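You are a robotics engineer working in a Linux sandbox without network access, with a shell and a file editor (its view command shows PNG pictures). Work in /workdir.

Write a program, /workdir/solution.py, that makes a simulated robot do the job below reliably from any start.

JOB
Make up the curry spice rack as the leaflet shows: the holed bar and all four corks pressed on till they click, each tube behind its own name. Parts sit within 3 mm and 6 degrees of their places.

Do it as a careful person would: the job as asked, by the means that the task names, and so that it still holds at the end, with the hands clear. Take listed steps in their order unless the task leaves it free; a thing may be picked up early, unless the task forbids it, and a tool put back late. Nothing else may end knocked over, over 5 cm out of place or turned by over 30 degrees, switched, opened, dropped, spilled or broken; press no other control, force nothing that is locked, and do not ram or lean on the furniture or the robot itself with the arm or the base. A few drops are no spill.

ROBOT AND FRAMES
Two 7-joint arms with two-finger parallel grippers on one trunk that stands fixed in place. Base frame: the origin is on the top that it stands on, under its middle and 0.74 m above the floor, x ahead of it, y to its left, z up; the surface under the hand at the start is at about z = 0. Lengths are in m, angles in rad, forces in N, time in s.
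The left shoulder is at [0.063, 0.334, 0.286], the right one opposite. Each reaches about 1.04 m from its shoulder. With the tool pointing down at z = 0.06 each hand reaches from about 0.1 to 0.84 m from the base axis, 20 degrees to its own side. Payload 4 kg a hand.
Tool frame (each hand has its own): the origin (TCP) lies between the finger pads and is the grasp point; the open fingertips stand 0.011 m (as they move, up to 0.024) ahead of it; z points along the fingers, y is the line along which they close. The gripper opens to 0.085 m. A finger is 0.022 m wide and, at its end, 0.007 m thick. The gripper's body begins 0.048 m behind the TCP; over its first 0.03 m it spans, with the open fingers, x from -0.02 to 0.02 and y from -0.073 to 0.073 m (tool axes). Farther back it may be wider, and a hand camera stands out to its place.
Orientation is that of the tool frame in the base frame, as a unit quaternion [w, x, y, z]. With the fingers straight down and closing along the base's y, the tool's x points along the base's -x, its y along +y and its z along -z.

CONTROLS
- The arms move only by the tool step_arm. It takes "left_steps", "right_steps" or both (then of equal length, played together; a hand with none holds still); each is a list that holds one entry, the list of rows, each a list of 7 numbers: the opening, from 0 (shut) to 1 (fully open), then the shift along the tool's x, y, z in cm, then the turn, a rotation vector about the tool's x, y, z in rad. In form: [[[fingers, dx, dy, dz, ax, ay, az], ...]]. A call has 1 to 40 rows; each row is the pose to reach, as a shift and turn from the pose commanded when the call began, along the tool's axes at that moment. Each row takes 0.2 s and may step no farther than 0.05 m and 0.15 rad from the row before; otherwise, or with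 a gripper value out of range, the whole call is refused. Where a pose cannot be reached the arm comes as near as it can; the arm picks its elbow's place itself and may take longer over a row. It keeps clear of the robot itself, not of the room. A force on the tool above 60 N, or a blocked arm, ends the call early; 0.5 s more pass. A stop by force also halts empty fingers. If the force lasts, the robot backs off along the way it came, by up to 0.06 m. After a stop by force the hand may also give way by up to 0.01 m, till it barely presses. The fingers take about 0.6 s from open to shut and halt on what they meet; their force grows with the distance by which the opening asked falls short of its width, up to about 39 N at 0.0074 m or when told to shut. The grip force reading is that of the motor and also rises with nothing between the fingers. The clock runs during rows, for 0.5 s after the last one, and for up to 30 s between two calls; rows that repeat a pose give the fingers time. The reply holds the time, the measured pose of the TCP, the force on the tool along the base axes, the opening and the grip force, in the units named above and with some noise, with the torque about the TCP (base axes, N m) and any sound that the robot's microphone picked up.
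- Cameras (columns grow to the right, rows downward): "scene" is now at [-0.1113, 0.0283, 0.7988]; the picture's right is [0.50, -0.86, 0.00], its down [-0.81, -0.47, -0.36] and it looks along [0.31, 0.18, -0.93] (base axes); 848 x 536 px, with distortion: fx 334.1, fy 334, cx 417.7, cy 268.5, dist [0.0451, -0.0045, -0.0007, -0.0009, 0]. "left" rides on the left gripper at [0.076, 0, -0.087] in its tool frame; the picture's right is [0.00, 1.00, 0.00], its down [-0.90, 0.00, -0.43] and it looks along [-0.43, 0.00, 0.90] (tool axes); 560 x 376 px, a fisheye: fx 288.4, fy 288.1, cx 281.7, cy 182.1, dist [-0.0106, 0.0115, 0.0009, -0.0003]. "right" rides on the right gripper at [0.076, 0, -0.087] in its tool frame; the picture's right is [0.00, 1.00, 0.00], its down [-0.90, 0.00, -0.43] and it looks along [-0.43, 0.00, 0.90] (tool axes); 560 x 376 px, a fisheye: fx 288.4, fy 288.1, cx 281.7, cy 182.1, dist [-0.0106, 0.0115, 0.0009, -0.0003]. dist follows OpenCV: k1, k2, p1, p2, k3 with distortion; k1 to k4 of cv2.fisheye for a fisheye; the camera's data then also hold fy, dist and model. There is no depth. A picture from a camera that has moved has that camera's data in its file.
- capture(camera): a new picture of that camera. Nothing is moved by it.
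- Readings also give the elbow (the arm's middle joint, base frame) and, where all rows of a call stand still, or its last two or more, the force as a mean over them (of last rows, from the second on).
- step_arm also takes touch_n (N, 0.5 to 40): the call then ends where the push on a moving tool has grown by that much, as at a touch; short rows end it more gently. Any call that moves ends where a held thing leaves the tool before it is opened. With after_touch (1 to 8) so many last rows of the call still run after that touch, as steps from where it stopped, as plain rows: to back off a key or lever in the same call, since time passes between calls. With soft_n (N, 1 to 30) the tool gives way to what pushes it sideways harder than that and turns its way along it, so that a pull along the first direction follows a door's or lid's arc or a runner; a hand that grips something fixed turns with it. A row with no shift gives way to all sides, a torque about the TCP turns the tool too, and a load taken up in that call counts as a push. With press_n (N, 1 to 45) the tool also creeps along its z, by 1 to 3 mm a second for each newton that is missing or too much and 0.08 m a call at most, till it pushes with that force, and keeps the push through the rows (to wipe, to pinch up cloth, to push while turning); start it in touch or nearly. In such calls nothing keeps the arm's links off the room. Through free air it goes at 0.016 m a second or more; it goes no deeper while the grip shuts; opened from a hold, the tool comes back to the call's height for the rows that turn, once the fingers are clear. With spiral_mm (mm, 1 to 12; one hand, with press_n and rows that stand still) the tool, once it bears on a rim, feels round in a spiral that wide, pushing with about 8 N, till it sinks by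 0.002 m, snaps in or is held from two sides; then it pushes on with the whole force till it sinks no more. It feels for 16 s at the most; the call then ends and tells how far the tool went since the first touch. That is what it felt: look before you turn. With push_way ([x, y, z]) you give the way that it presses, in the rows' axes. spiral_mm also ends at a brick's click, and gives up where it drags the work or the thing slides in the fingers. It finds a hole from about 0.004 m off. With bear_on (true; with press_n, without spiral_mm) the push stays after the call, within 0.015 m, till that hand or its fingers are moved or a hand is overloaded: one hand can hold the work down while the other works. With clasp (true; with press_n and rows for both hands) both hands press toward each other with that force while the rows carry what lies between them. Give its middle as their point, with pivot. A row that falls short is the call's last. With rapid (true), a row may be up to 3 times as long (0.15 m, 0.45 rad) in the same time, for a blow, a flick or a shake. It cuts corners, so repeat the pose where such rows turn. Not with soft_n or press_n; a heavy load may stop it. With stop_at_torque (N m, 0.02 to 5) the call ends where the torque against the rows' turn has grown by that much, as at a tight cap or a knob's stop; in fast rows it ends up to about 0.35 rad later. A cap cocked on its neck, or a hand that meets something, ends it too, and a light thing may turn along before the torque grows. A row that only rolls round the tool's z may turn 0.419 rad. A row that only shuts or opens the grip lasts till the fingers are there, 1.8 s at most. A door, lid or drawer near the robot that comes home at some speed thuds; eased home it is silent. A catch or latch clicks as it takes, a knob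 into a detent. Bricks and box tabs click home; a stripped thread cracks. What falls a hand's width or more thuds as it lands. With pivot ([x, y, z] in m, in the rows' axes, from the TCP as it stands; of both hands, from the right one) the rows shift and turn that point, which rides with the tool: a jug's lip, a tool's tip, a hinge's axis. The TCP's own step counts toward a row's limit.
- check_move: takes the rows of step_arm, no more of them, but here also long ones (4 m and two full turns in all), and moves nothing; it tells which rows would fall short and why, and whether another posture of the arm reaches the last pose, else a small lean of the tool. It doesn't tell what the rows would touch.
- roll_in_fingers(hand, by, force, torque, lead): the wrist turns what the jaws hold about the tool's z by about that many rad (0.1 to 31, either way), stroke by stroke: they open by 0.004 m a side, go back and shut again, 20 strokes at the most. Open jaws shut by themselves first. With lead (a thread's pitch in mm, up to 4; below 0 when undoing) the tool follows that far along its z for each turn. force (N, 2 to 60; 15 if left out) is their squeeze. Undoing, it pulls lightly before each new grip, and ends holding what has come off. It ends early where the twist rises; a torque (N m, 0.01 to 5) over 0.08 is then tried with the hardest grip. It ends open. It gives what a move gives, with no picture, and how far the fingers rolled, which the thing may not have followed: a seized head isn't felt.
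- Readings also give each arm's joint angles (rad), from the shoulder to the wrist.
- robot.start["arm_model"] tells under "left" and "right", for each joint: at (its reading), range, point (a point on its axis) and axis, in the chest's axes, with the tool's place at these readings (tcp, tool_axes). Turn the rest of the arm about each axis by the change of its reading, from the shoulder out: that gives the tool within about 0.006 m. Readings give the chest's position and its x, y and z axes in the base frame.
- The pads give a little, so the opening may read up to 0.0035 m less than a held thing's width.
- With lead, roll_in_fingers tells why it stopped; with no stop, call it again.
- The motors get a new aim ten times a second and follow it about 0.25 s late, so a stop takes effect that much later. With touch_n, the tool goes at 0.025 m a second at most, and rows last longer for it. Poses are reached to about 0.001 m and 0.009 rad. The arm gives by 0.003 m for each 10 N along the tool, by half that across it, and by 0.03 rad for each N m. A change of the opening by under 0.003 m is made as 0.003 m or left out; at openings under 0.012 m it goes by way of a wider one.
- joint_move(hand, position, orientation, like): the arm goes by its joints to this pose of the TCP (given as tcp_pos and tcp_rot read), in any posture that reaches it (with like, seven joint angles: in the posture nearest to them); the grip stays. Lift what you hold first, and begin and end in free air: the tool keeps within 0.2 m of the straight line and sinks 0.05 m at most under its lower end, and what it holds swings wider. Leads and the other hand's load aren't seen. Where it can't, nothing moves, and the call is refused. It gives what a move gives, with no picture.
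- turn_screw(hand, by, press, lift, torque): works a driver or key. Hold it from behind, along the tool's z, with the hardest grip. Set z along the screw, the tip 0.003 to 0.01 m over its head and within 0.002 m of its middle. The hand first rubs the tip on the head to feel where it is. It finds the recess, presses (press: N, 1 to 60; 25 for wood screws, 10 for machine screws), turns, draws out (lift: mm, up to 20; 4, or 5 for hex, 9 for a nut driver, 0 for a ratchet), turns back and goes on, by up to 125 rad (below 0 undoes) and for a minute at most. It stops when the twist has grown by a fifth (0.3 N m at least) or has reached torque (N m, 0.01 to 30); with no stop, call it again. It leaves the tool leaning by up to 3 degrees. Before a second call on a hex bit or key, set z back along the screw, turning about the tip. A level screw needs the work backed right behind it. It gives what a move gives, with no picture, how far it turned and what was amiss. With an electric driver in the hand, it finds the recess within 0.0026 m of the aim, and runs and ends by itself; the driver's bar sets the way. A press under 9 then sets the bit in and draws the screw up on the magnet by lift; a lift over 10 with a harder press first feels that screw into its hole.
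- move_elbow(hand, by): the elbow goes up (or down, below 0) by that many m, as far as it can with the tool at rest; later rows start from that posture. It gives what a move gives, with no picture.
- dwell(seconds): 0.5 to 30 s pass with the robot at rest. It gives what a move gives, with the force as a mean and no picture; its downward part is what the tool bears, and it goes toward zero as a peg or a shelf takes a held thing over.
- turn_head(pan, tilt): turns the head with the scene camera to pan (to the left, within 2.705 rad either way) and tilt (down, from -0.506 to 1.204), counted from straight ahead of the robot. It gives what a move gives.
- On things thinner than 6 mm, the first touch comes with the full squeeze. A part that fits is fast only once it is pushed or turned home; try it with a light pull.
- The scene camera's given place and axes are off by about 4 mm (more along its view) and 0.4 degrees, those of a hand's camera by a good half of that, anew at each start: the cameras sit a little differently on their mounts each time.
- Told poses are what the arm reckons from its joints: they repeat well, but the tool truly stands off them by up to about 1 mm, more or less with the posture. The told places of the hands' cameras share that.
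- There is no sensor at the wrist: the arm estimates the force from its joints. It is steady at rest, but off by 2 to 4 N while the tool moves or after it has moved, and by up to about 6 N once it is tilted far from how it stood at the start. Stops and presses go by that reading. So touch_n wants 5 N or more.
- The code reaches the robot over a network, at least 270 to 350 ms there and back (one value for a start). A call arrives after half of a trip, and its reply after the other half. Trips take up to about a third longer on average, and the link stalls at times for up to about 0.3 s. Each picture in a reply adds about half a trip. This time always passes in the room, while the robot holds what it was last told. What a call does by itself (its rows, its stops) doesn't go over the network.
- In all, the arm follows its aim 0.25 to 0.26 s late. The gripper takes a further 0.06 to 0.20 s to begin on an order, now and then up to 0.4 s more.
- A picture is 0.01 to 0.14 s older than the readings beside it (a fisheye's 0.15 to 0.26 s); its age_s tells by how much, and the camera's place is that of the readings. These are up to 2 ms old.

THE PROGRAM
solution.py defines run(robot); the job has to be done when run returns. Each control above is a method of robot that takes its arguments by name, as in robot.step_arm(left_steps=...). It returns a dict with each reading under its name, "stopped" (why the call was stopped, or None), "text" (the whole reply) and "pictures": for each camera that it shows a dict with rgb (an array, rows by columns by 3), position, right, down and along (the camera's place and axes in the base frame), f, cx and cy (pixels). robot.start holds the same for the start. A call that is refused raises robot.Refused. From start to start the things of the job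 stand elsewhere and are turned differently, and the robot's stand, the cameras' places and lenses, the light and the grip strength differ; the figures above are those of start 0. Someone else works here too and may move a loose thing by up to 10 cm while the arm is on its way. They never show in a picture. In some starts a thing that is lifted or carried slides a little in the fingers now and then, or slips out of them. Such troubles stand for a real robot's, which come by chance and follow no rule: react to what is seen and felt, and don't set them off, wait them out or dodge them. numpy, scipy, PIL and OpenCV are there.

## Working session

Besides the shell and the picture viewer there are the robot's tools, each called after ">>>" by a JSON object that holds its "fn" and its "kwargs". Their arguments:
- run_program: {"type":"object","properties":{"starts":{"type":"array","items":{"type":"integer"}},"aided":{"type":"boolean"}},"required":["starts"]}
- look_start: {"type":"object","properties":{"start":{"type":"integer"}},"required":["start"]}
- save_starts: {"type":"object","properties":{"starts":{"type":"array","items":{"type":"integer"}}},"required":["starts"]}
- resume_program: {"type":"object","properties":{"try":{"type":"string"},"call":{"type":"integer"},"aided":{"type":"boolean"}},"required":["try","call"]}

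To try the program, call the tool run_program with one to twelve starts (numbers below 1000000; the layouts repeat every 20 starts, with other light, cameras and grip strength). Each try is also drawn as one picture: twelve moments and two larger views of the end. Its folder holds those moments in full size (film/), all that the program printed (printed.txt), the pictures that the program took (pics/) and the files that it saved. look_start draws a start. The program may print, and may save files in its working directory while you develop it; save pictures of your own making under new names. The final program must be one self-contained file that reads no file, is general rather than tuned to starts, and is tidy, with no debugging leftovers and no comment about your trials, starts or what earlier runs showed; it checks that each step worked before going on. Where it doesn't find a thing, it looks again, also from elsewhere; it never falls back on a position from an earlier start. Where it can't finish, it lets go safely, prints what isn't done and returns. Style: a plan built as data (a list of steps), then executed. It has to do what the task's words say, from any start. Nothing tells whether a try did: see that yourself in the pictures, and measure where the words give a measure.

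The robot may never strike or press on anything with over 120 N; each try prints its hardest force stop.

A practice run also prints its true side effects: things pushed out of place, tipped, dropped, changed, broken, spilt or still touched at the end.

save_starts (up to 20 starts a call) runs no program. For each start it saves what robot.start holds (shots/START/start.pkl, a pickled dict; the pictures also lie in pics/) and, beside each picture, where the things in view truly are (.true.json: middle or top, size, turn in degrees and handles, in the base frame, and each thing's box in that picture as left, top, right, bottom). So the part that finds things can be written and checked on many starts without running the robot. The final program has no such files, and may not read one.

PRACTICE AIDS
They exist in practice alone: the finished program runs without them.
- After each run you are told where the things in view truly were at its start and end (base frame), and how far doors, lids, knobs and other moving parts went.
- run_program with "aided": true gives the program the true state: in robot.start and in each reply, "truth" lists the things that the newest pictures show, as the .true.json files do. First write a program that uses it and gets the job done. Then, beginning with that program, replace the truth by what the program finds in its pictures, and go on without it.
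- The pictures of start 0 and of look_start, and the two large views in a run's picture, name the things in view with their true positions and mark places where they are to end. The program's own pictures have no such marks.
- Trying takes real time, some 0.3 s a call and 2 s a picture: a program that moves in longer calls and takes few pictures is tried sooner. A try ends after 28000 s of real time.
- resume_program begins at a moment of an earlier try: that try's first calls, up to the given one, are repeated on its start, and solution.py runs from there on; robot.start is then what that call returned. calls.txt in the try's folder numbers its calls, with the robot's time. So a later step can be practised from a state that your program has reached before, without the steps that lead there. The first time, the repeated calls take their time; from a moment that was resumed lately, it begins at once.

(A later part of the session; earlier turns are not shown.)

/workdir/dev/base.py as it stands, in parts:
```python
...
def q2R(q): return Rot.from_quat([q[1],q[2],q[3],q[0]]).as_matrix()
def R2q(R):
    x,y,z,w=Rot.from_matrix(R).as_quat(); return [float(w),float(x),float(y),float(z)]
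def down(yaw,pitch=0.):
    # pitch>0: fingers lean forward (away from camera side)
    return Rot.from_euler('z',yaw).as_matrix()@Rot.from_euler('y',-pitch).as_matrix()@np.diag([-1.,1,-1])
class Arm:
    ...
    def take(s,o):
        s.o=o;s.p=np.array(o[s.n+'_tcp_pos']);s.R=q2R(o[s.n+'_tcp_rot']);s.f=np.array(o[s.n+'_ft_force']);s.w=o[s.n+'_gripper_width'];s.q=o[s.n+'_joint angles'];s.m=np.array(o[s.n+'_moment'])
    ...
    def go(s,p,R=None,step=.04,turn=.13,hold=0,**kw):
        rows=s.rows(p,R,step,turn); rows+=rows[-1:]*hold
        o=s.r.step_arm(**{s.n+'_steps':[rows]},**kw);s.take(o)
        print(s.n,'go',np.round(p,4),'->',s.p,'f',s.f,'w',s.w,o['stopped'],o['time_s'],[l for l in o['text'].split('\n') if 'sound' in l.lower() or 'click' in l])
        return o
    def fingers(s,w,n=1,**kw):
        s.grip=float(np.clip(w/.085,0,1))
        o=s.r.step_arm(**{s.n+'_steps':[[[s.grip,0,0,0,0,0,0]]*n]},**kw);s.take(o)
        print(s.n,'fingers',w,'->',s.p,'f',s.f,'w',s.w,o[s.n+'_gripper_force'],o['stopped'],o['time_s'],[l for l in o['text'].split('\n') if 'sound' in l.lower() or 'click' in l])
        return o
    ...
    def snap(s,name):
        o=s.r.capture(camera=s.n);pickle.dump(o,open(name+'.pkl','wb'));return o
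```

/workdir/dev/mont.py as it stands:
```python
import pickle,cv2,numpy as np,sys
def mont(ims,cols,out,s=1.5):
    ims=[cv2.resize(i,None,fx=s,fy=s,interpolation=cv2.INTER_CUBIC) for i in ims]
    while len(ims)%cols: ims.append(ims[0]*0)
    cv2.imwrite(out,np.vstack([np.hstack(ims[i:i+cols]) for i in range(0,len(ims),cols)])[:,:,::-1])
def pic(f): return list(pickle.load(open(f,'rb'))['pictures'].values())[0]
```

View /tmp/a.png

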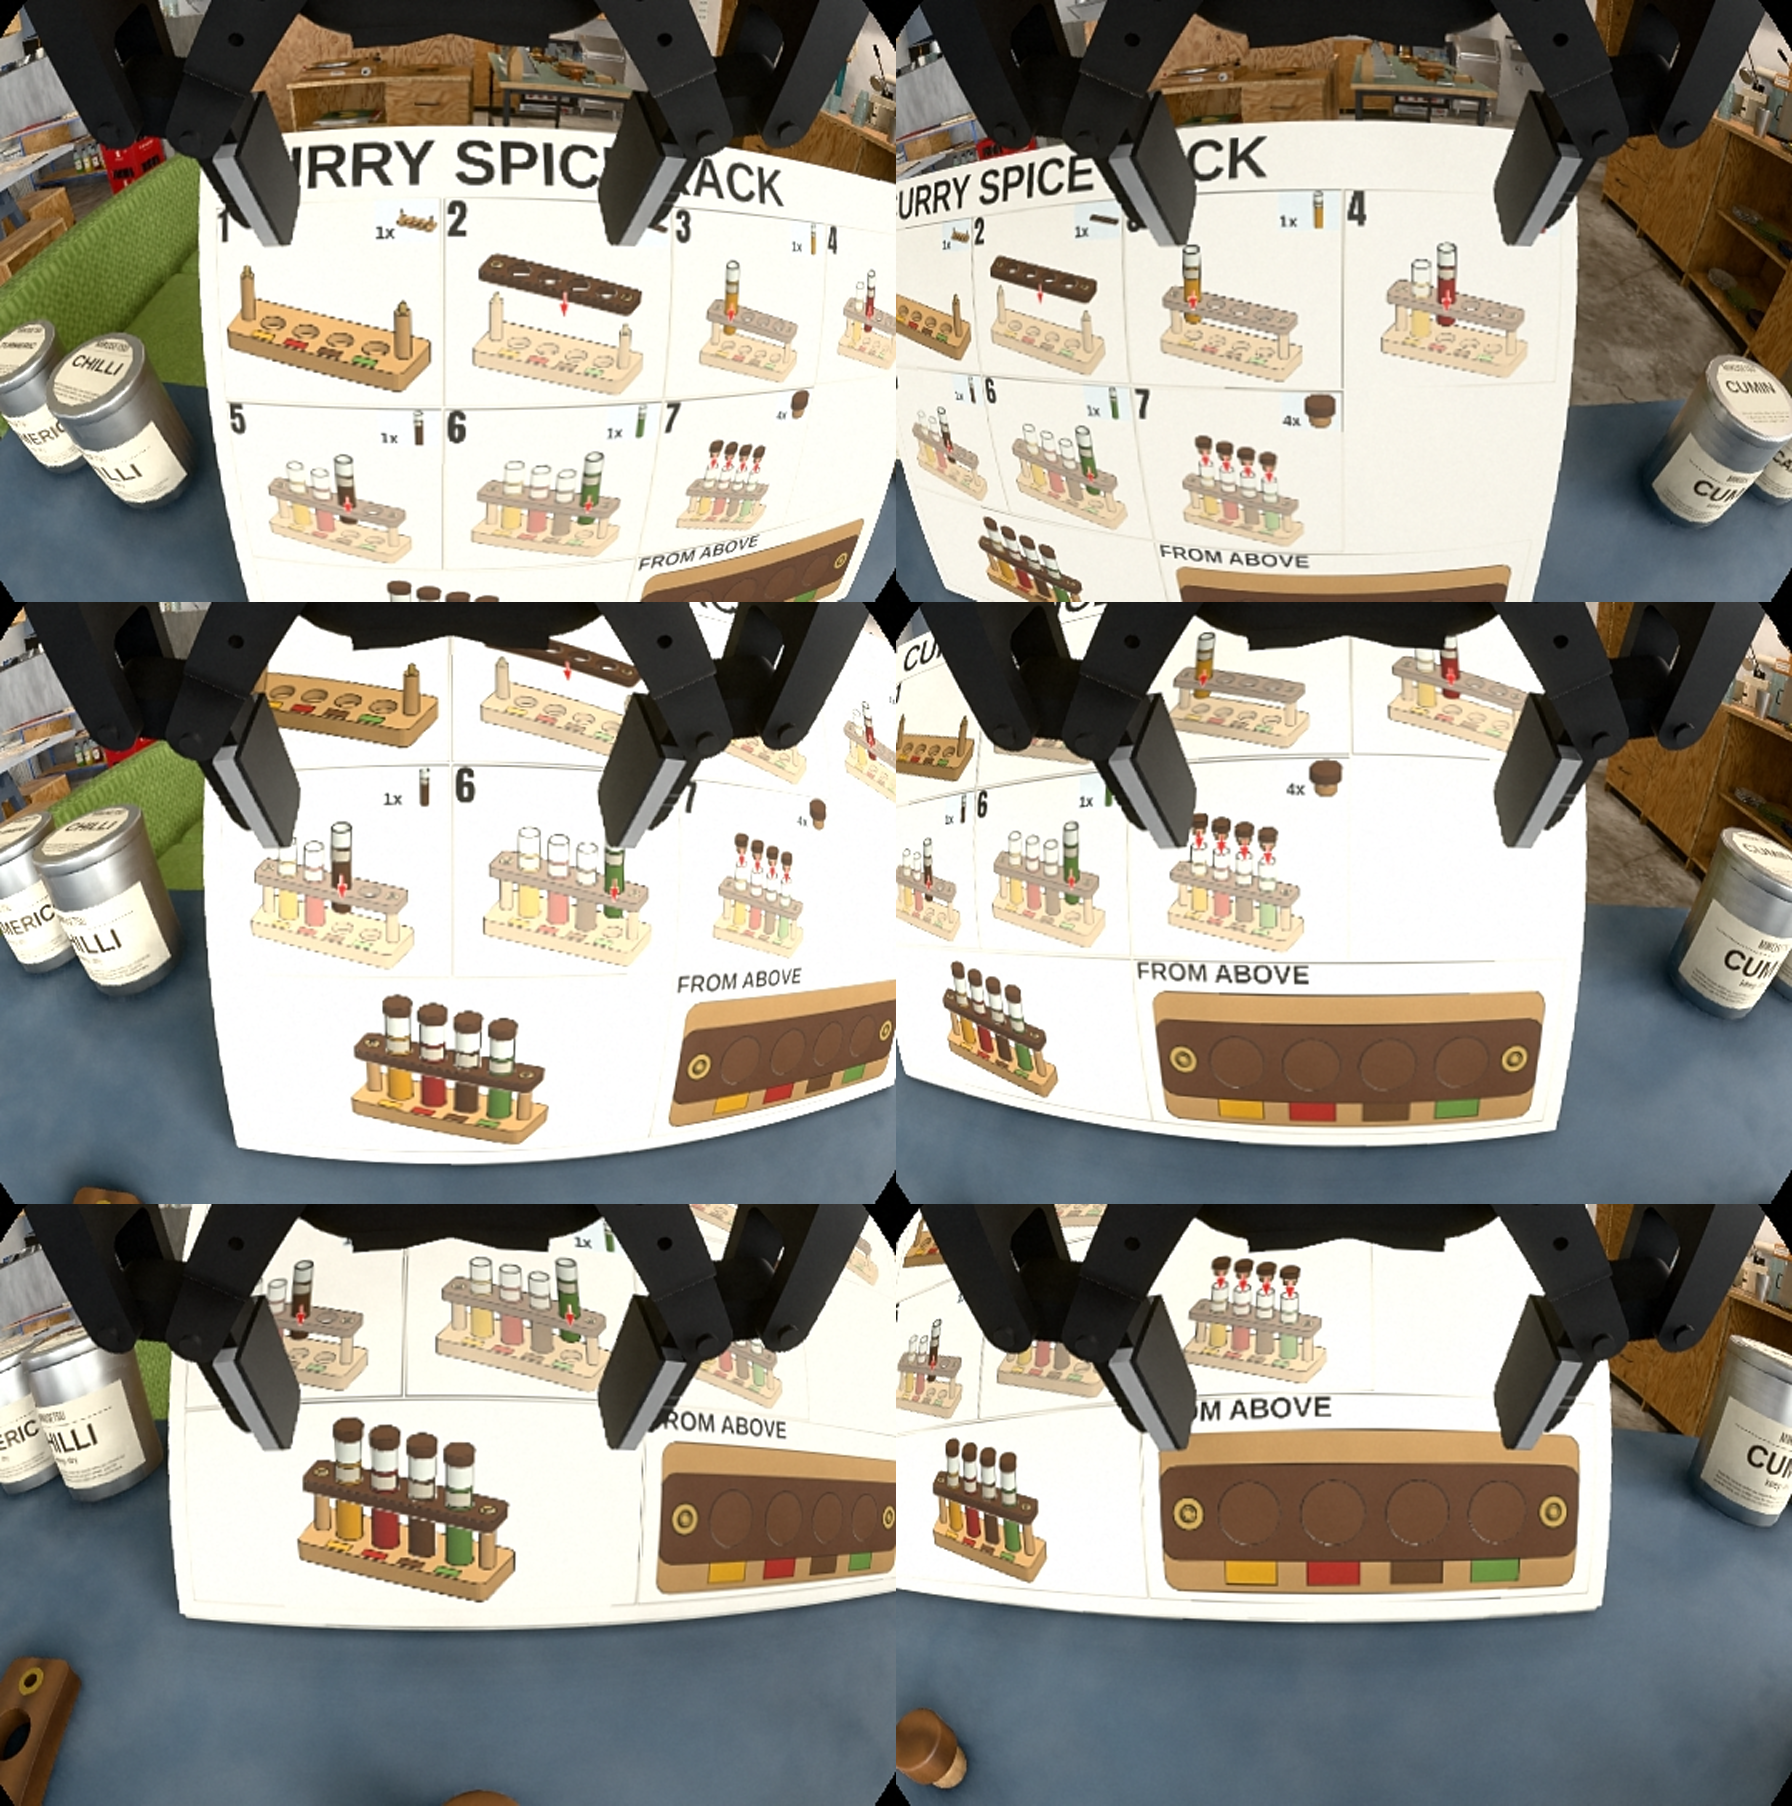

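View /tmp/b.png

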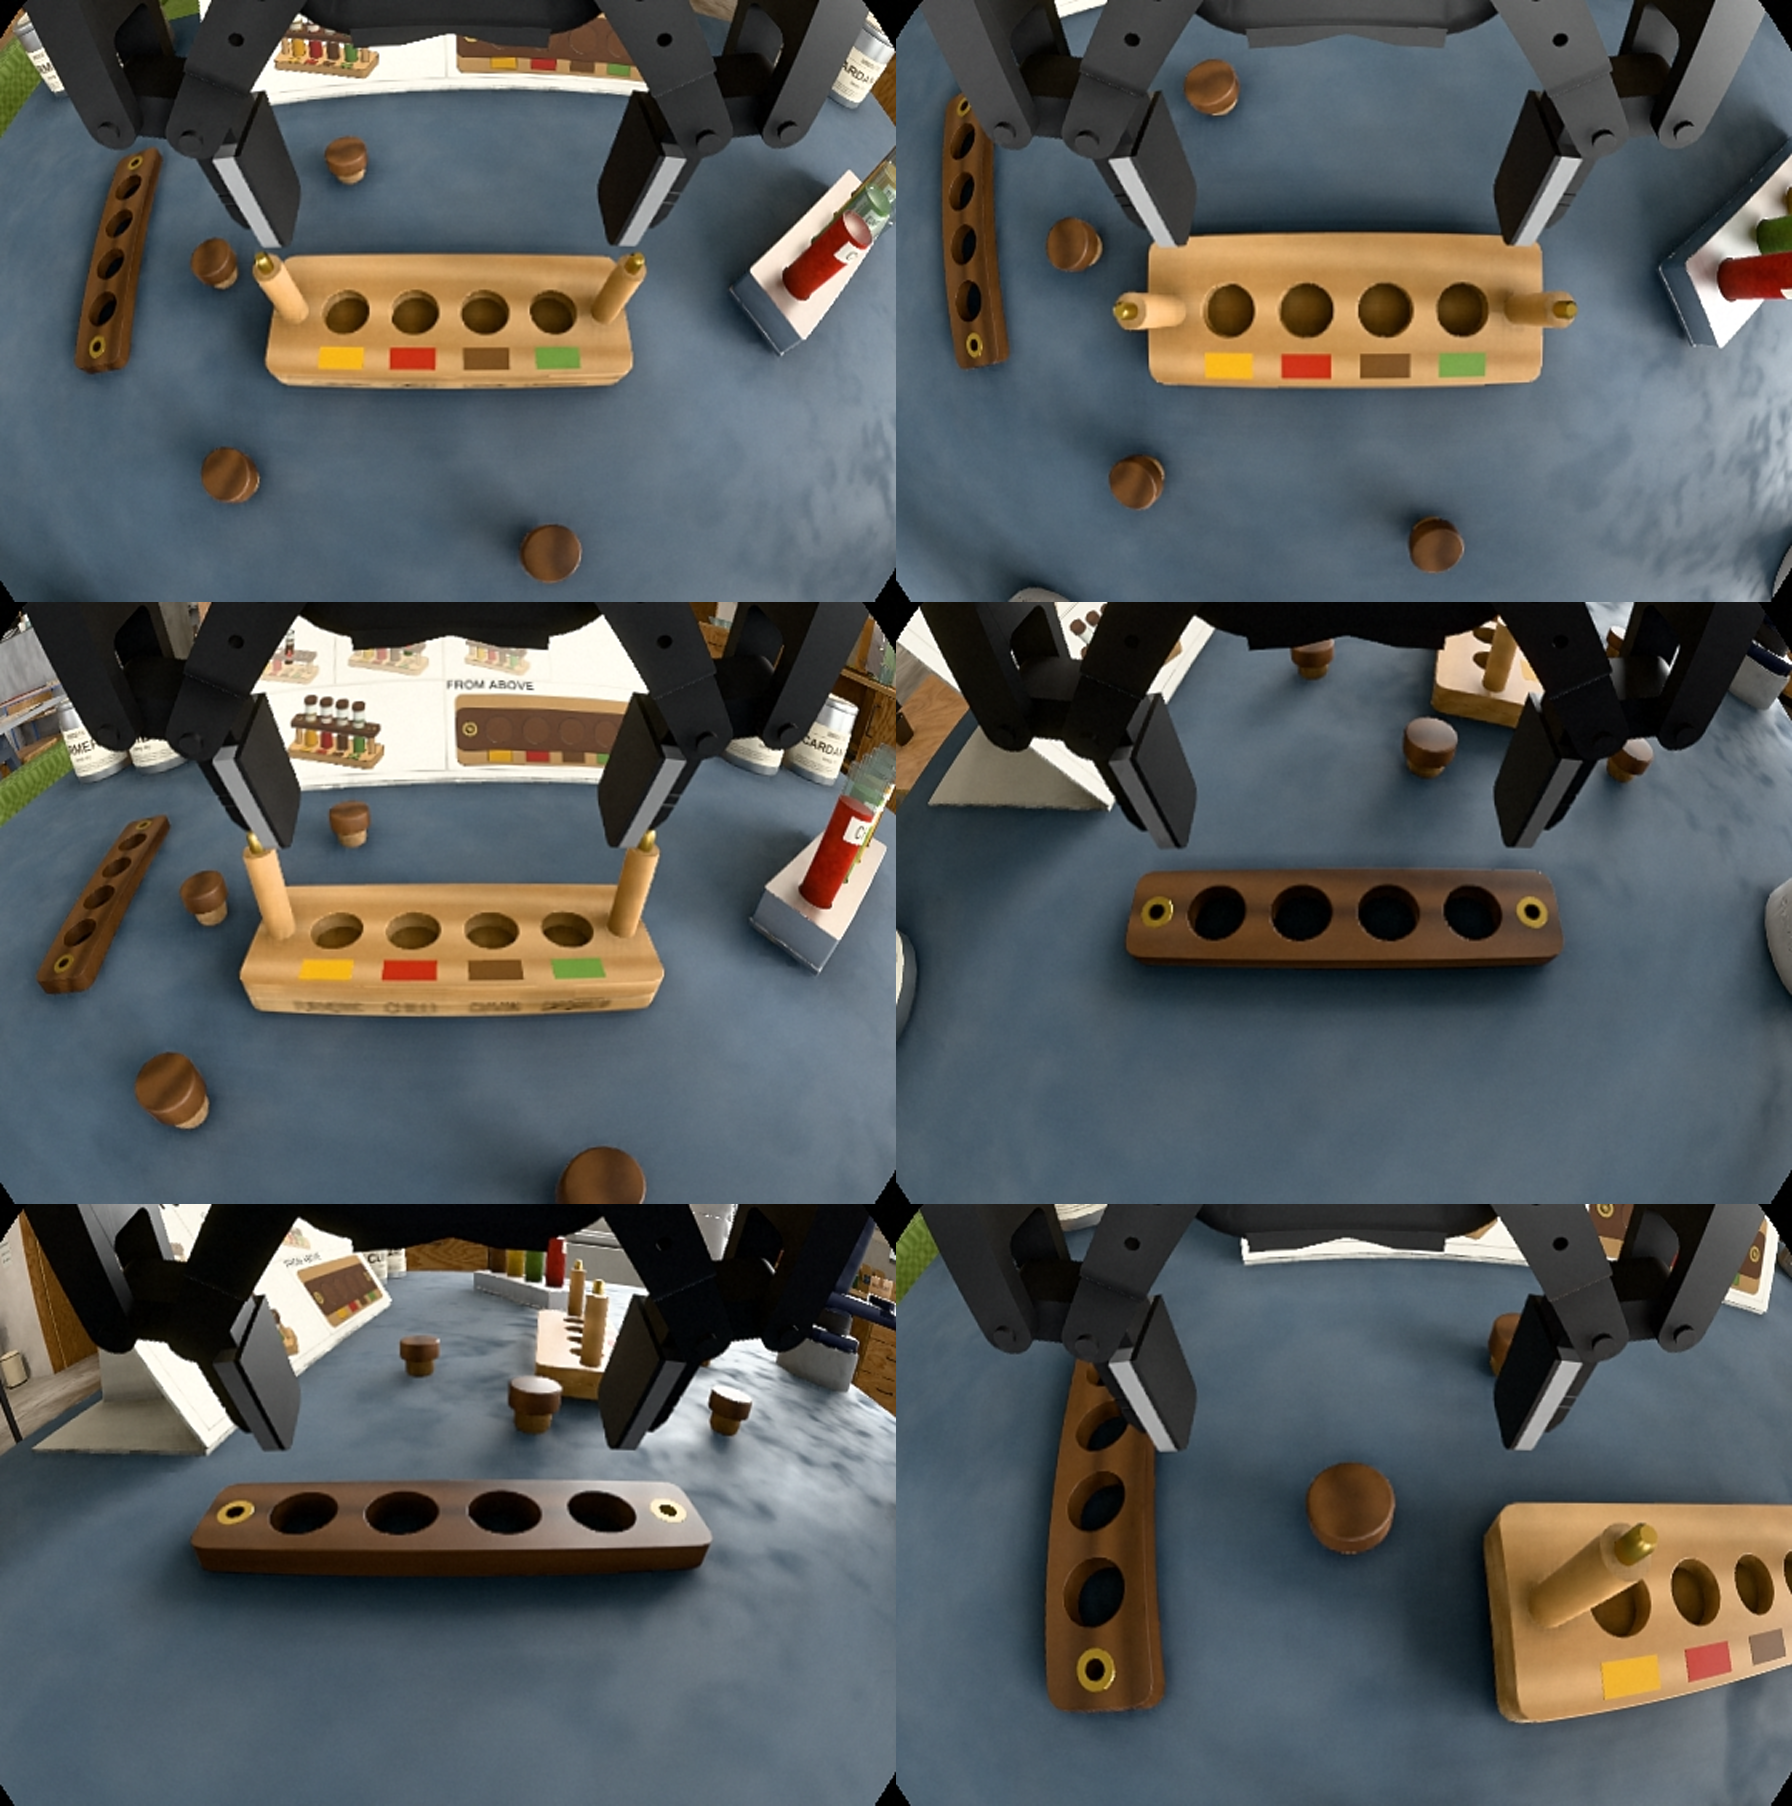

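View /tmp/c.png

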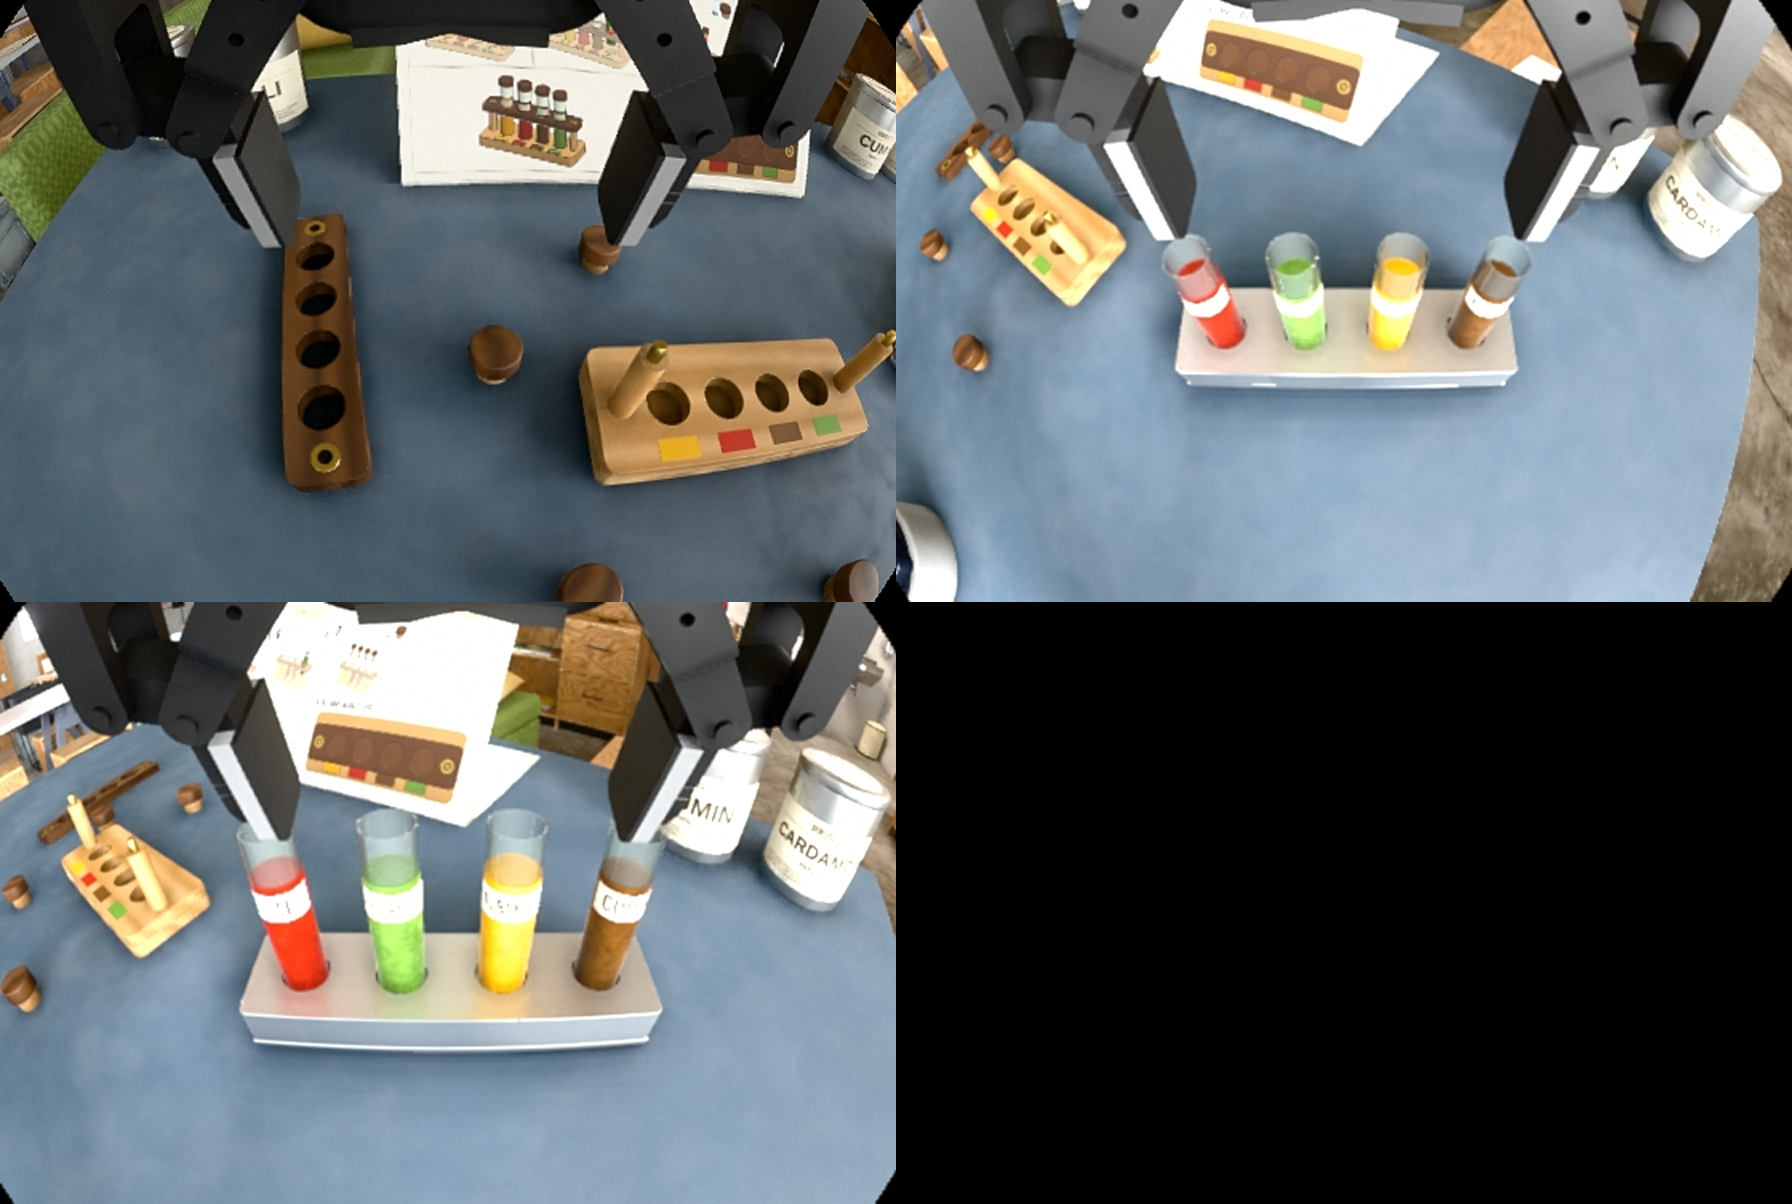

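```bash
cd /workdir && cat >> dev/mont.py <<'E'
def project(p,P):
    R=np.array([p['right'],p['down'],p['along']]);c=(np.asarray(P)-p['position'])@R.T
    k=p['dist']
    if p['model']=='fisheye':
        r=np.hypot(c[...,0],c[...,1])+1e-12;t=np.arctan2(r,c[...,2]);t2=t*t
        s=t*(1+t2*(k[0]+t2*(k[1]+t2*(k[2]+t2*k[3]))))/r;x=c[...,0]*s;y=c[...,1]*s
    else:
        a=c[...,0]/c[...,2];b=c[...,1]/c[...,2];r=a*a+b*b;g=1+r*(k[0]+r*(k[1]+r*k[4]))
        x=a*g+2*k[2]*a*b+k[3]*(r+2*a*a);y=b*g+k[2]*(r+2*b*b)+2*k[3]*a*b
    return np.stack([p['f']*x+p['cx'],p['fy']*y+p['cy']],-1)
def plane(p,o,u,v,ur,vr,res=.00025,grid=True):
    U,V=np.meshgrid(np.arange(ur[0],ur[1],res),np.arange(vr[1],vr[0],-res))
    uv=project(p,np.array(o)+U[...,None]*np.array(u)+V[...,None]*np.array(v)).astype(np.float32)
    im=cv2.remap(p['rgb'],uv[...,0],uv[...,1],cv2.INTER_CUBIC)
    if grid:
        for a in range(int(np.ceil(ur[0]*100)),int(ur[1]*100)+1):
            for b in range(int(np.ceil(vr[0]*100)),int(vr[1]*100)+1):
                cv2.circle(im,(int(round((a/100-ur[0])/res)),int(round((vr[1]-b/100)/res))),2 if a%5==0 and b%5==0 else 1,(0,255,255),-1)
    return im
E
cd runs/003_start2; python3 - <<'E'
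import sys; sys.path.append('/workdir/dev')
from mont import *
a=plane(pic('rack1.pkl'),[.307,.115,.02],[0,-1,0],[1,0,0],(-.12,.12),(-.045,.045))
b=plane(pic('rack2.pkl'),[.307,.115,.0],[0,-1,0],[0,0,1],(-.12,.12),(0,.09))
t=np.radians(11)
c=plane(pic('bar0.pkl'),[.37,.369,.012],[np.cos(t),np.sin(t),0],[-np.sin(t),np.cos(t),0],(-.12,.12),(-.03,.03))
t=np.radians(-57)
d=plane(pic('tubes1.pkl'),[.367,-.187,.0],[np.cos(t),np.sin(t),0],[0,0,1],(-.12,.12),(0.01,.135))
cv2.imwrite('/tmp/a.png',np.vstack([a,b,c,d])[:,:,::-1])
print(cv2.imread('film.png').shape)
E
ls film
```

```text
(1000, 1280, 3)
00_0s.png
01_6s.png
02_11s.png
03_18s.png
04_23s.png
05_30s.png
06_36s.png
07_42s.png
08_48s.png
09_55s.png
10_61s.png
11_61s.png
```

View /tmp/a.png

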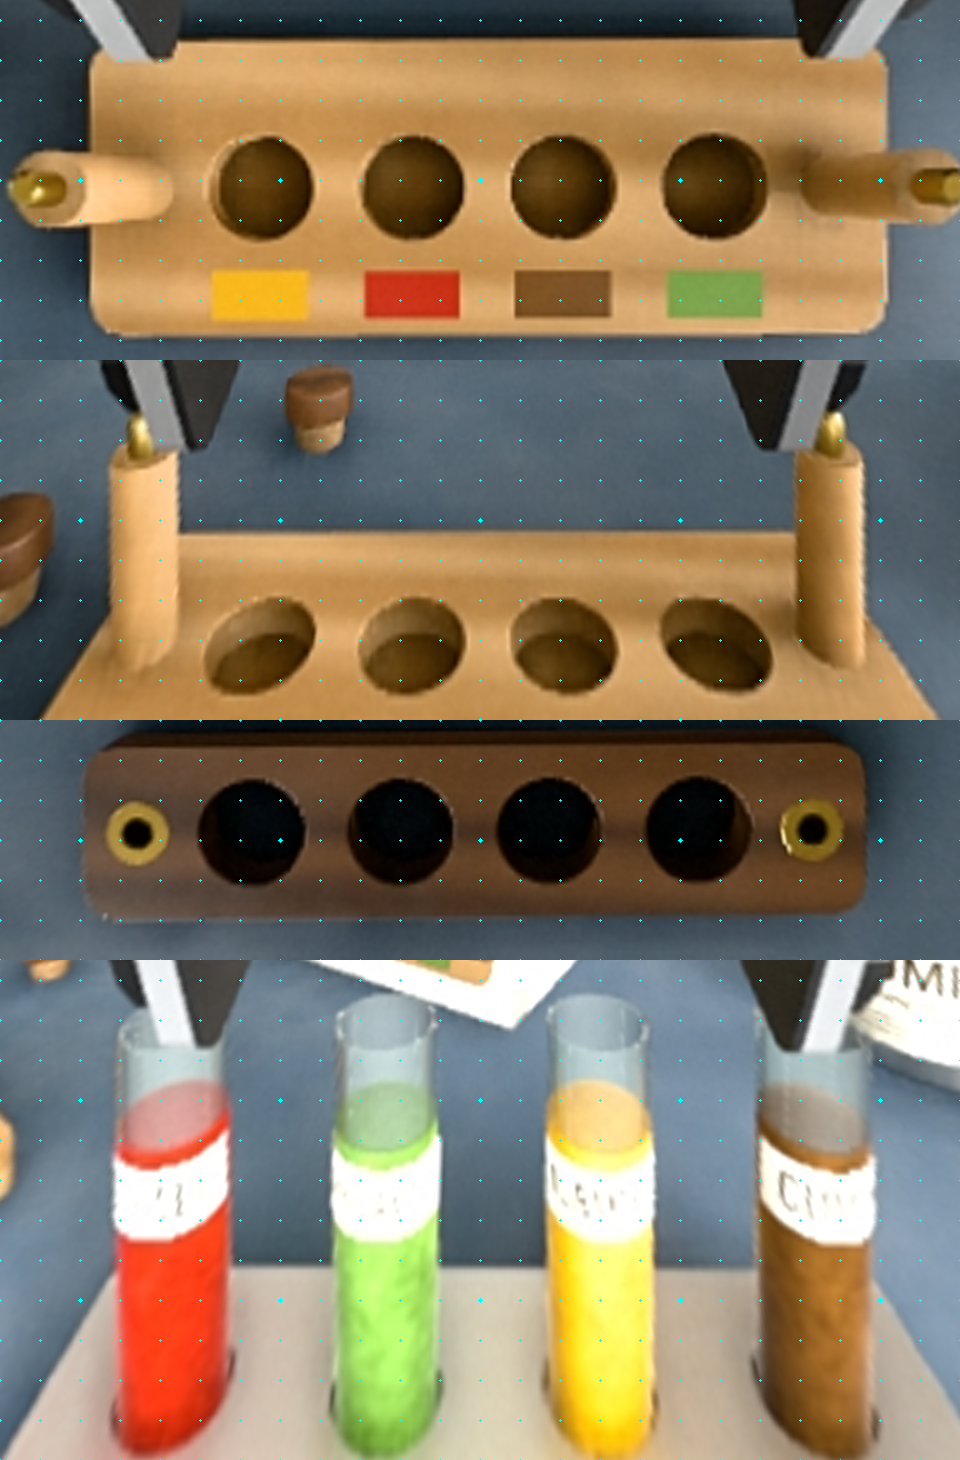

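```bash
cd /workdir/runs/003_start2; python3 - <<'E'
import cv2
i=cv2.imread('film.png'); cv2.imwrite('/tmp/a.png',i[580:])
E
cd /workdir; python3 - <<'E'
import pickle,numpy as np,sys
sys.path.append('dev')
from base import *
for s in range(10):
    d=pickle.load(open(f'shots/{s}/start.pkl','rb'))
    for h in ('left','right'):
        p=d['pictures'][h];R=q2R(d[h+'_tcp_rot'])
        print(s,h,np.round(R.T@(p['position']-d[h+'_tcp_pos']),4),np.round(R.T@p['along'],3),p['f'],p['fy'],p['cx'],p['cy'],p['dist'], d['arm_model'][h]['point'][0],d['arm_model'][h]['axis'][0])
E
```

```text
0 left [ 0.0756  0.0006 -0.0849] [-0.431  0.001  0.902] 288.4 288.1 281.7 182.1 [-0.0106  0.0115  0.0009 -0.0003] [0.06, 0.33, -0.1283] [0.0, 0.0, -1.0]
0 right [ 0.0761 -0.0001 -0.0859] [-0.43   0.001  0.903] 288.4 288.1 281.7 182.1 [-0.0106  0.0115  0.0009 -0.0003] [0.06, -0.33, -0.1283] [0.0, 0.0, 1.0]
1 left [ 0.0754  0.001  -0.0849] [-0.432  0.001  0.902] 288.4 288.1 281.7 182.1 [-0.0106  0.0115  0.0009 -0.0003] [0.06, 0.33, -0.1283] [0.0, 0.0, -1.0]
1 right [ 0.0764  0.     -0.0861] [-0.431  0.003  0.902] 288.4 288.1 281.7 182.1 [-0.0106  0.0115  0.0009 -0.0003] [0.06, -0.33, -0.1283] [0.0, 0.0, 1.0]
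2 left [ 0.0758  0.0008 -0.085 ] [-0.432  0.002  0.902] 288.4 288.1 281.7 182.1 [-0.0106  0.0115  0.0009 -0.0003] [0.06, 0.33, -0.1283] [0.0, 0.0, -1.0]
2 right [ 0.0765  0.     -0.0858] [-0.432  0.     0.902] 288.4 288.1 281.7 182.1 [-0.0106  0.0115  0.0009 -0.0003] [0.06, -0.33, -0.1283] [0.0, 0.0, 1.0]
3 left [ 0.0755  0.0007 -0.0849] [-0.432 -0.001  0.902] 288.4 288.1 281.7 182.1 [-0.0106  0.0115  0.0009 -0.0003] [0.06, 0.33, -0.1283] [0.0, 0.0, -1.0]
3 right [ 0.0762 -0.0001 -0.0859] [-0.431 -0.001  0.902] 288.4 288.1 281.7 182.1 [-0.0106  0.0115  0.0009 -0.0003] [0.06, -0.33, -0.1283] [0.0, 0.0, 1.0]
4 left [ 0.0758  0.0006 -0.085 ] [-0.431  0.001  0.902] 288.4 288.1 281.7 182.1 [-0.0106  0.0115  0.0009 -0.0003] [0.06, 0.33, -0.1283] [0.0, 0.0, -1.0]
4 right [ 0.0764 -0.0002 -0.0856] [-0.43   0.     0.903] 288.4 288.1 281.7 182.1 [-0.0106  0.0115  0.0009 -0.0003] [0.06, -0.33, -0.1283] [0.0, 0.0, 1.0]
5 left [ 0.0755  0.0007 -0.0848] [-0.43  -0.002  0.903] 288.4 288.1 281.7 182.1 [-0.0106  0.0115  0.0009 -0.0003] [0.06, 0.33, -0.1283] [0.0, 0.0, -1.0]
5 right [ 0.0763 -0.0002 -0.0859] [-0.429 -0.002  0.903] 288.4 288.1 281.7 182.1 [-0.0106  0.0115  0.0009 -0.0003] [0.06, -0.33, -0.1283] [0.0, 0.0, 1.0]
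6 left [ 0.0755  0.0011 -0.0847] [-0.43  -0.     0.903] 288.4 288.1 281.7 182.1 [-0.0106  0.0115  0.0009 -0.0003] [0.06, 0.33, -0.1283] [0.0, 0.0, -1.0]
6 right [ 0.0765 -0.0002 -0.0858] [-0.43   0.     0.903] 288.4 288.1 281.7 182.1 [-0.0106  0.0115  0.0009 -0.0003] [0.06, -0.33, -0.1283] [0.0, 0.0, 1.0]
7 left [ 0.0755  0.0008 -0.0851] [-0.431  0.002  0.902] 288.4 288.1 281.7 182.1 [-0.0106  0.0115  0.0009 -0.0003] [0.06, 0.33, -0.1283] [0.0, 0.0, -1.0]
7 right [ 0.0763  0.0002 -0.086 ] [-0.431  0.002  0.903] 288.4 288.1 281.7 182.1 [-0.0106  0.0115  0.0009 -0.0003] [0.06, -0.33, -0.1283] [0.0, 0.0, 1.0]
8 left [ 0.0756  0.0008 -0.085 ] [-0.432 -0.001  0.902] 288.4 288.1 281.7 182.1 [-0.0106  0.0115  0.0009 -0.0003] [0.06, 0.33, -0.1283] [0.0, 0.0, -1.0]
8 right [ 0.0764  0.     -0.0857] [-0.432 -0.001  0.902] 288.4 288.1 281.7 182.1 [-0.0106  0.0115  0.0009 -0.0003] [0.06, -0.33, -0.1283] [0.0, 0.0, 1.0]
9 left [ 0.0758  0.0005 -0.0847] [-0.43   0.003  0.903] 288.4 288.1 281.7 182.1 [-0.0106  0.0115  0.0009 -0.0003] [0.06, 0.33, -0.1283] [0.0, 0.0, -1.0]
9 right [ 0.0762 -0.0001 -0.0856] [-0.43   0.002  0.903] 288.4 288.1 281.7 182.1 [-0.0106  0.0115  0.0009 -0.0003] [0.06, -0.33, -0.1283] [0.0, 0.0, 1.0]
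```

View /tmp/a.png

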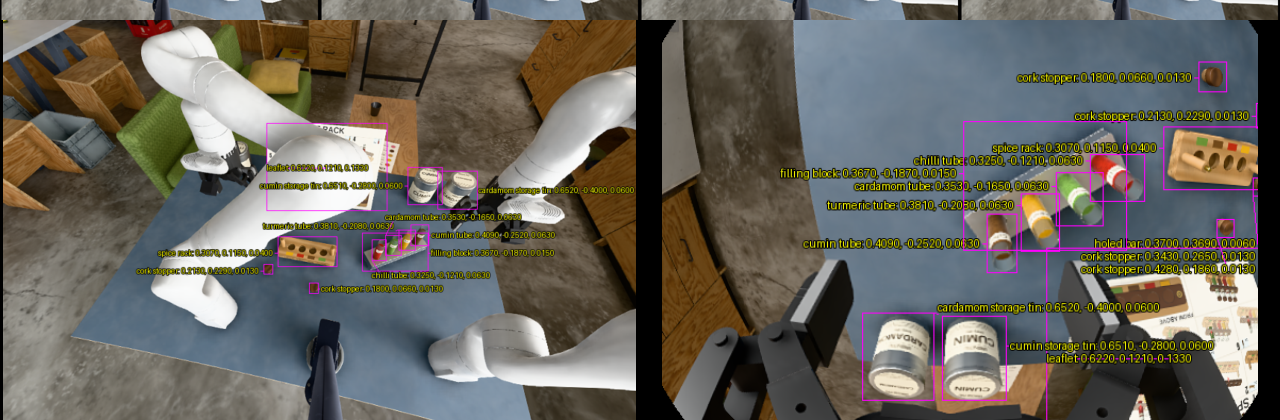

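```bash
cd /workdir && cat >> dev/base.py <<'E'
def wrap(a): return (a+np.pi)%(2*np.pi)-np.pi
def yawof(R): return np.arctan2(-R[0,1],R[1,1])
def base(n): return np.array([.06,.33 if n=='left' else -.33,.286])
def like(n,p,yaw):
    W=np.array(p)+[0,0,.3095]-base(n);az=np.arctan2(W[1],W[0]);r=np.hypot(*W[:2]);d=np.linalg.norm(W)
    a,b=.4208,.3143
    q4=np.arccos((d*d-a*a-b*b)/(2*a*b));q2=np.arctan2(r,W[2])-np.arccos((a*a+d*d-b*b)/(2*a*d))
    sg=-1 if n=='left' else 1
    return [float(v) for v in (sg*az,q2,0,q4,0,np.pi-q2-q4,sg*wrap(yaw-az-np.pi))]
def jm(A,p,yaw):
    l=like(A.n,p,yaw)
    o=A.r.joint_move(hand=A.n,position=[float(v) for v in p],orientation=R2q(down(yaw)),like=l);A.take(o)
    print('jm',A.n,p,'->',A.p,np.round(l,2),A.q,o['time_s'])
def arc(A,p,yaw,pitch=0):
    b=base(A.n)
    def c(p,y):
        d=np.array(p)-b;az=np.arctan2(d[1],d[0]);return np.array([az,np.hypot(*d[:2]),p[2],wrap(y-az-np.pi)])
    c0=c(A.p,yawof(A.R));c1=c(p,yaw);d=c1-c0;p0=-np.arcsin(A.R[2,0])
    n=int(np.ceil(max(np.linalg.norm([d[0]*max(c0[1],c1[1]),d[1],d[2]])/.04,np.hypot(d[0]+d[3],pitch-p0)/.13,1)))
    rows=[]
    for k in range(1,n+1):
        a,r,z,y=c0+d*k/n
        rows.append([A.grip]+list(map(float,A.R.T@(np.array([b[0]+r*np.cos(a),b[1]+r*np.sin(a),z])-A.p)*100))+list(map(float,Rot.from_matrix(A.R.T@down(y+a+np.pi,p0+(pitch-p0)*k/n)).as_rotvec())))
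    o=A.r.step_arm(**{A.n+'_steps':[rows]});A.take(o)
    print('arc',A.n,np.round(p,4),'->',A.p,round(wrap(yawof(A.R)-yaw),4),np.round(like(A.n,p,yaw),2),A.q,o['stopped'],o['time_s'])
def fine(A,p,yaw,pitch=0,n=2):
    for i in range(n): A.go(p,down(yaw,pitch),hold=1)
    print('   rot err',np.round(Rot.from_matrix(A.R@down(yaw,pitch).T).as_rotvec(),4))
def extra(o): print('   TEXT',[l for l in o['text'].split('\n') if not l.startswith(('left_','right_','chest','head','time'))],[k for k in o if not k.startswith(('left_','right_','chest','head','time'))])
def tr(o,*names): print('   TRUTH',[(t['name'],t['centre'],t['yaw'],t['tilt'],t['foot_top_z']) for t in o['truth'] if any(n in t['name'] for n in names)])
E
cat dev/base.py > solution.py; cat >> solution.py <<'E'
def run(robot):
    L=Arm(robot,'left');R=Arm(robot,'right');pi=np.pi
    for A,s in((L,1),(R,-1)):
        A.go([A.p[0]-.04,A.p[1],.4]); jm(A,[.12,s*.65,.4],s*1.38+pi)
    robot.turn_head(pan=0.,tilt=1.2); o=robot.capture(camera='scene'); pickle.dump(o,open('scene.pkl','wb'))
    arc(L,[.3,.05,.33],pi); arc(L,[.25,.0,.2],pi,.5); L.snap('stand0')
    arc(L,[.12,.0,.33],-1.7+pi*.9,0);L.snap('stand1')
    arc(L,[.307,.115,.33],pi)
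    for i,(y,z,dx) in enumerate([(pi,.11,0),(pi/2,.13,.02),(0,.11,0),(0,.2,0),(pi,.15,.05)]):
        p=[.307+dx*np.cos(y),.115+dx*np.sin(y),z];arc(L,p,y);fine(L,p,y,n=1);L.snap(f'rack{i}')
    y=np.radians(191)
    arc(L,[.37,.369,.15],y);fine(L,[.37,.369,.15],y,n=1);L.snap('bar0')
    L.grip=.75
    fine(L,[.37,.369,.06],y,n=3);L.snap('bar1')
    print(robot.check_move(left_steps=[[[1,0,0,3,0,0,0],[1,-20,0,3,0,0,0]]]))
    L.go([.37,.369,.0245],down(y),step=.01,hold=1)
    extra(L.fingers(0))
    L.go([.37,.369,.125],down(y),step=.02,hold=1);tr(L.snap('held0'),'bar')
    y=pi/2;p=[.307,.115,.125]
    arc(L,p,y);fine(L,[.307,.115,.11],y);tr(L.snap('held1'),'bar','rack')
    extra(L.go([.307,.115,.085],down(y),step=.002,touch_n=6.));tr(L.snap('held2'),'bar','rack')
    for f in(10,20,30,40):
        extra(L.fingers(0,8,press_n=f));tr(L.snap(f'press{f}'),'bar','rack')
    L.go(L.p+[0,0,.002]);L.fingers(.06);L.go([.307,.115,.15],hold=1);tr(L.snap(f'done'),'bar','rack')
E
```

```text
(no output)
```

>>> {"fn": "run_program", "kwargs": {"starts": [2], "aided": true}}

```text
start 2: the program ran to its end; ended at 109 s after 57 calls; force stops 0; side effects: none; picture: runs/004_start2/film.png
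truly, at the start (base frame, m): spice rack middle [0.307, 0.115, 0.04], turned -90.0 degrees; turmeric tube middle [0.381, -0.208, 0.063], turned -57.0 degrees; chilli tube middle [0.325, -0.121, 0.063], turned -57.0 degrees; cumin tube middle [0.409, -0.252, 0.063], turned -57.0 degrees; cardamom tube middle [0.353, -0.165, 0.063], turned -57.0 degrees; holed bar middle [0.37, 0.369, 0.006], turned 11.0 degrees; cork stopper middle [0.18, 0.066, 0.013], turned 61.0 degrees; cork stopper middle [0.343, 0.265, 0.013], turned -104.0 degrees; cork stopper middle [0.213, 0.229, 0.013], turned -169.0 degrees; cork stopper middle [0.428, 0.186, 0.013], turned -40.0 degrees; chilli storage tin middle [0.654, 0.48, 0.06], turned -94.0 degrees; leaflet middle [0.622, 0.121, 0.133], turned -87.0 degrees; cumin storage tin middle [0.651, -0.28, 0.06], turned -96.0 degrees; filling block middle [0.367, -0.187, 0.015], turned -57.0 degrees; turmeric storage tin middle [0.663, 0.6, 0.06], turned -85.0 degrees; cardamom storage tin middle [0.652, -0.4, 0.06], turned -96.0 degrees
truly, at the end (base frame, m): spice rack middle [0.307, 0.114, 0.04], turned -90.0 degrees; turmeric tube middle [0.381, -0.208, 0.063], turned -57.0 degrees; chilli tube middle [0.325, -0.121, 0.063], turned -57.0 degrees; cumin tube middle [0.409, -0.252, 0.063], turned -57.0 degrees; cardamom tube middle [0.353, -0.165, 0.063], turned -57.0 degrees; holed bar middle [0.307, 0.114, 0.076], turned -90.0 degrees; cork stopper middle [0.18, 0.066, 0.013], turned 61.0 degrees; cork stopper middle [0.343, 0.265, 0.013], turned -104.0 degrees; cork stopper middle [0.213, 0.229, 0.013], turned -169.0 degrees; cork stopper middle [0.428, 0.186, 0.013], turned -40.0 degrees; leaflet middle [0.622, 0.121, 0.133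], turned -87.0 degrees; filling block middle [0.367, -0.187, 0.015], turned -57.0 degrees
 []
   TEXT ["left joints allow a turn about the tool's z of: [3.491, -5.236]", "stopped in row 10 (left hand): the force on the tool changed by as much as was asked; the commanded pose now lies on the row's line, as far along as the tool got"] ['stopped', 'text', "left joints allow a turn about the tool's z of", 'stopped in row 10 (left hand)', 'truth', 'pictures']
   TRUTH [('spice rack', [0.307, 0.114, 0.04], -90.0, 0, [0.0, 0.08]), ('holed bar', [0.307, 0.114, 0.077], -90.0, 0, [0.071, 0.083])]
left fingers 0 -> [0.3073 0.1144 0.0958] f [-0.5 -0.3 11.3] w 0.0439 31.7 None 94.6 []
   TEXT ["left joints allow a turn about the tool's z of: [3.491, -5.236]"] ['stopped', 'text', "left joints allow a turn about the tool's z of", 'truth', 'pictures']
   TRUTH [('spice rack', [0.307, 0.114, 0.04], -90.0, 0, [0.0, 0.08]), ('holed bar', [0.307, 0.114, 0.077], -90.0, 0, [0.071, 0.083])]
left fingers 0 -> [0.3071 0.1147 0.095 ] f [-1.8  1.9 20.1] w 0.0439 32.1 None 97.6 []
   TEXT ["left joints allow a turn about the tool's z of: [3.491, -5.236]", 'heard: snap'] ['stopped', 'text', "left joints allow a turn about the tool's z of", 'heard', 'truth', 'pictures']
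   TRUTH [('spice rack', [0.307, 0.114, 0.04], -90.0, 0, [0.0, 0.08]), ('holed bar', [0.307, 0.114, 0.076], -90.0, 0, [0.07, 0.082])]
left fingers 0 -> [0.3072 0.1138 0.0907] f [-3.7  2.  26.2] w 0.0439 32.1 None 100.6 []
   TEXT ["left joints allow a turn about the tool's z of: [3.491, -5.236]"] ['stopped', 'text', "left joints allow a turn about the tool's z of", 'truth', 'pictures']
   TRUTH [('spice rack', [0.307, 0.114, 0.04], -90.0, 0, [0.0, 0.08]), ('holed bar', [0.307, 0.114, 0.076], -90.0, 0, [0.07, 0.082])]
left fingers 0 -> [0.3072 0.1124 0.0678] f [-4.3 -0.9 25.4] w 0.0437 29.7 None 103.7 []
   TEXT ["left joints allow a turn about the tool's z of: [3.491, -5.236]"] ['stopped', 'text', "left joints allow a turn about the tool's z of", 'truth', 'pictures']
   TRUTH [('spice rack', [0.307, 0.114, 0.04], -90.0, 0, [0.0, 0.08]), ('holed bar', [0.307, 0.114, 0.076], -90.0, 0, [0.07, 0.082])]
left go [0.3072 0.1124 0.0698] -> [0.3072 0.1124 0.0675] f [-3.7 -1.6 19. ] w 0.0437 None 105.3 []
left fingers 0.06 -> [0.3071 0.1125 0.0675] f [-0.3 -1.5  0.8] w 0.06 0.1 None 107.0 []
left go [0.307 0.115 0.15 ] -> [0.3076 0.1167 0.143 ] f [-2.2 -2.6 -0.8] w 0.0604 None 108.7 []
   TRUTH [('spice rack', [0.307, 0.114, 0.04], -90.0, 0, [0.0, 0.08]), ('holed bar', [0.307, 0.114, 0.076], -90.0, 0, [0.07, 0.082])]
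```

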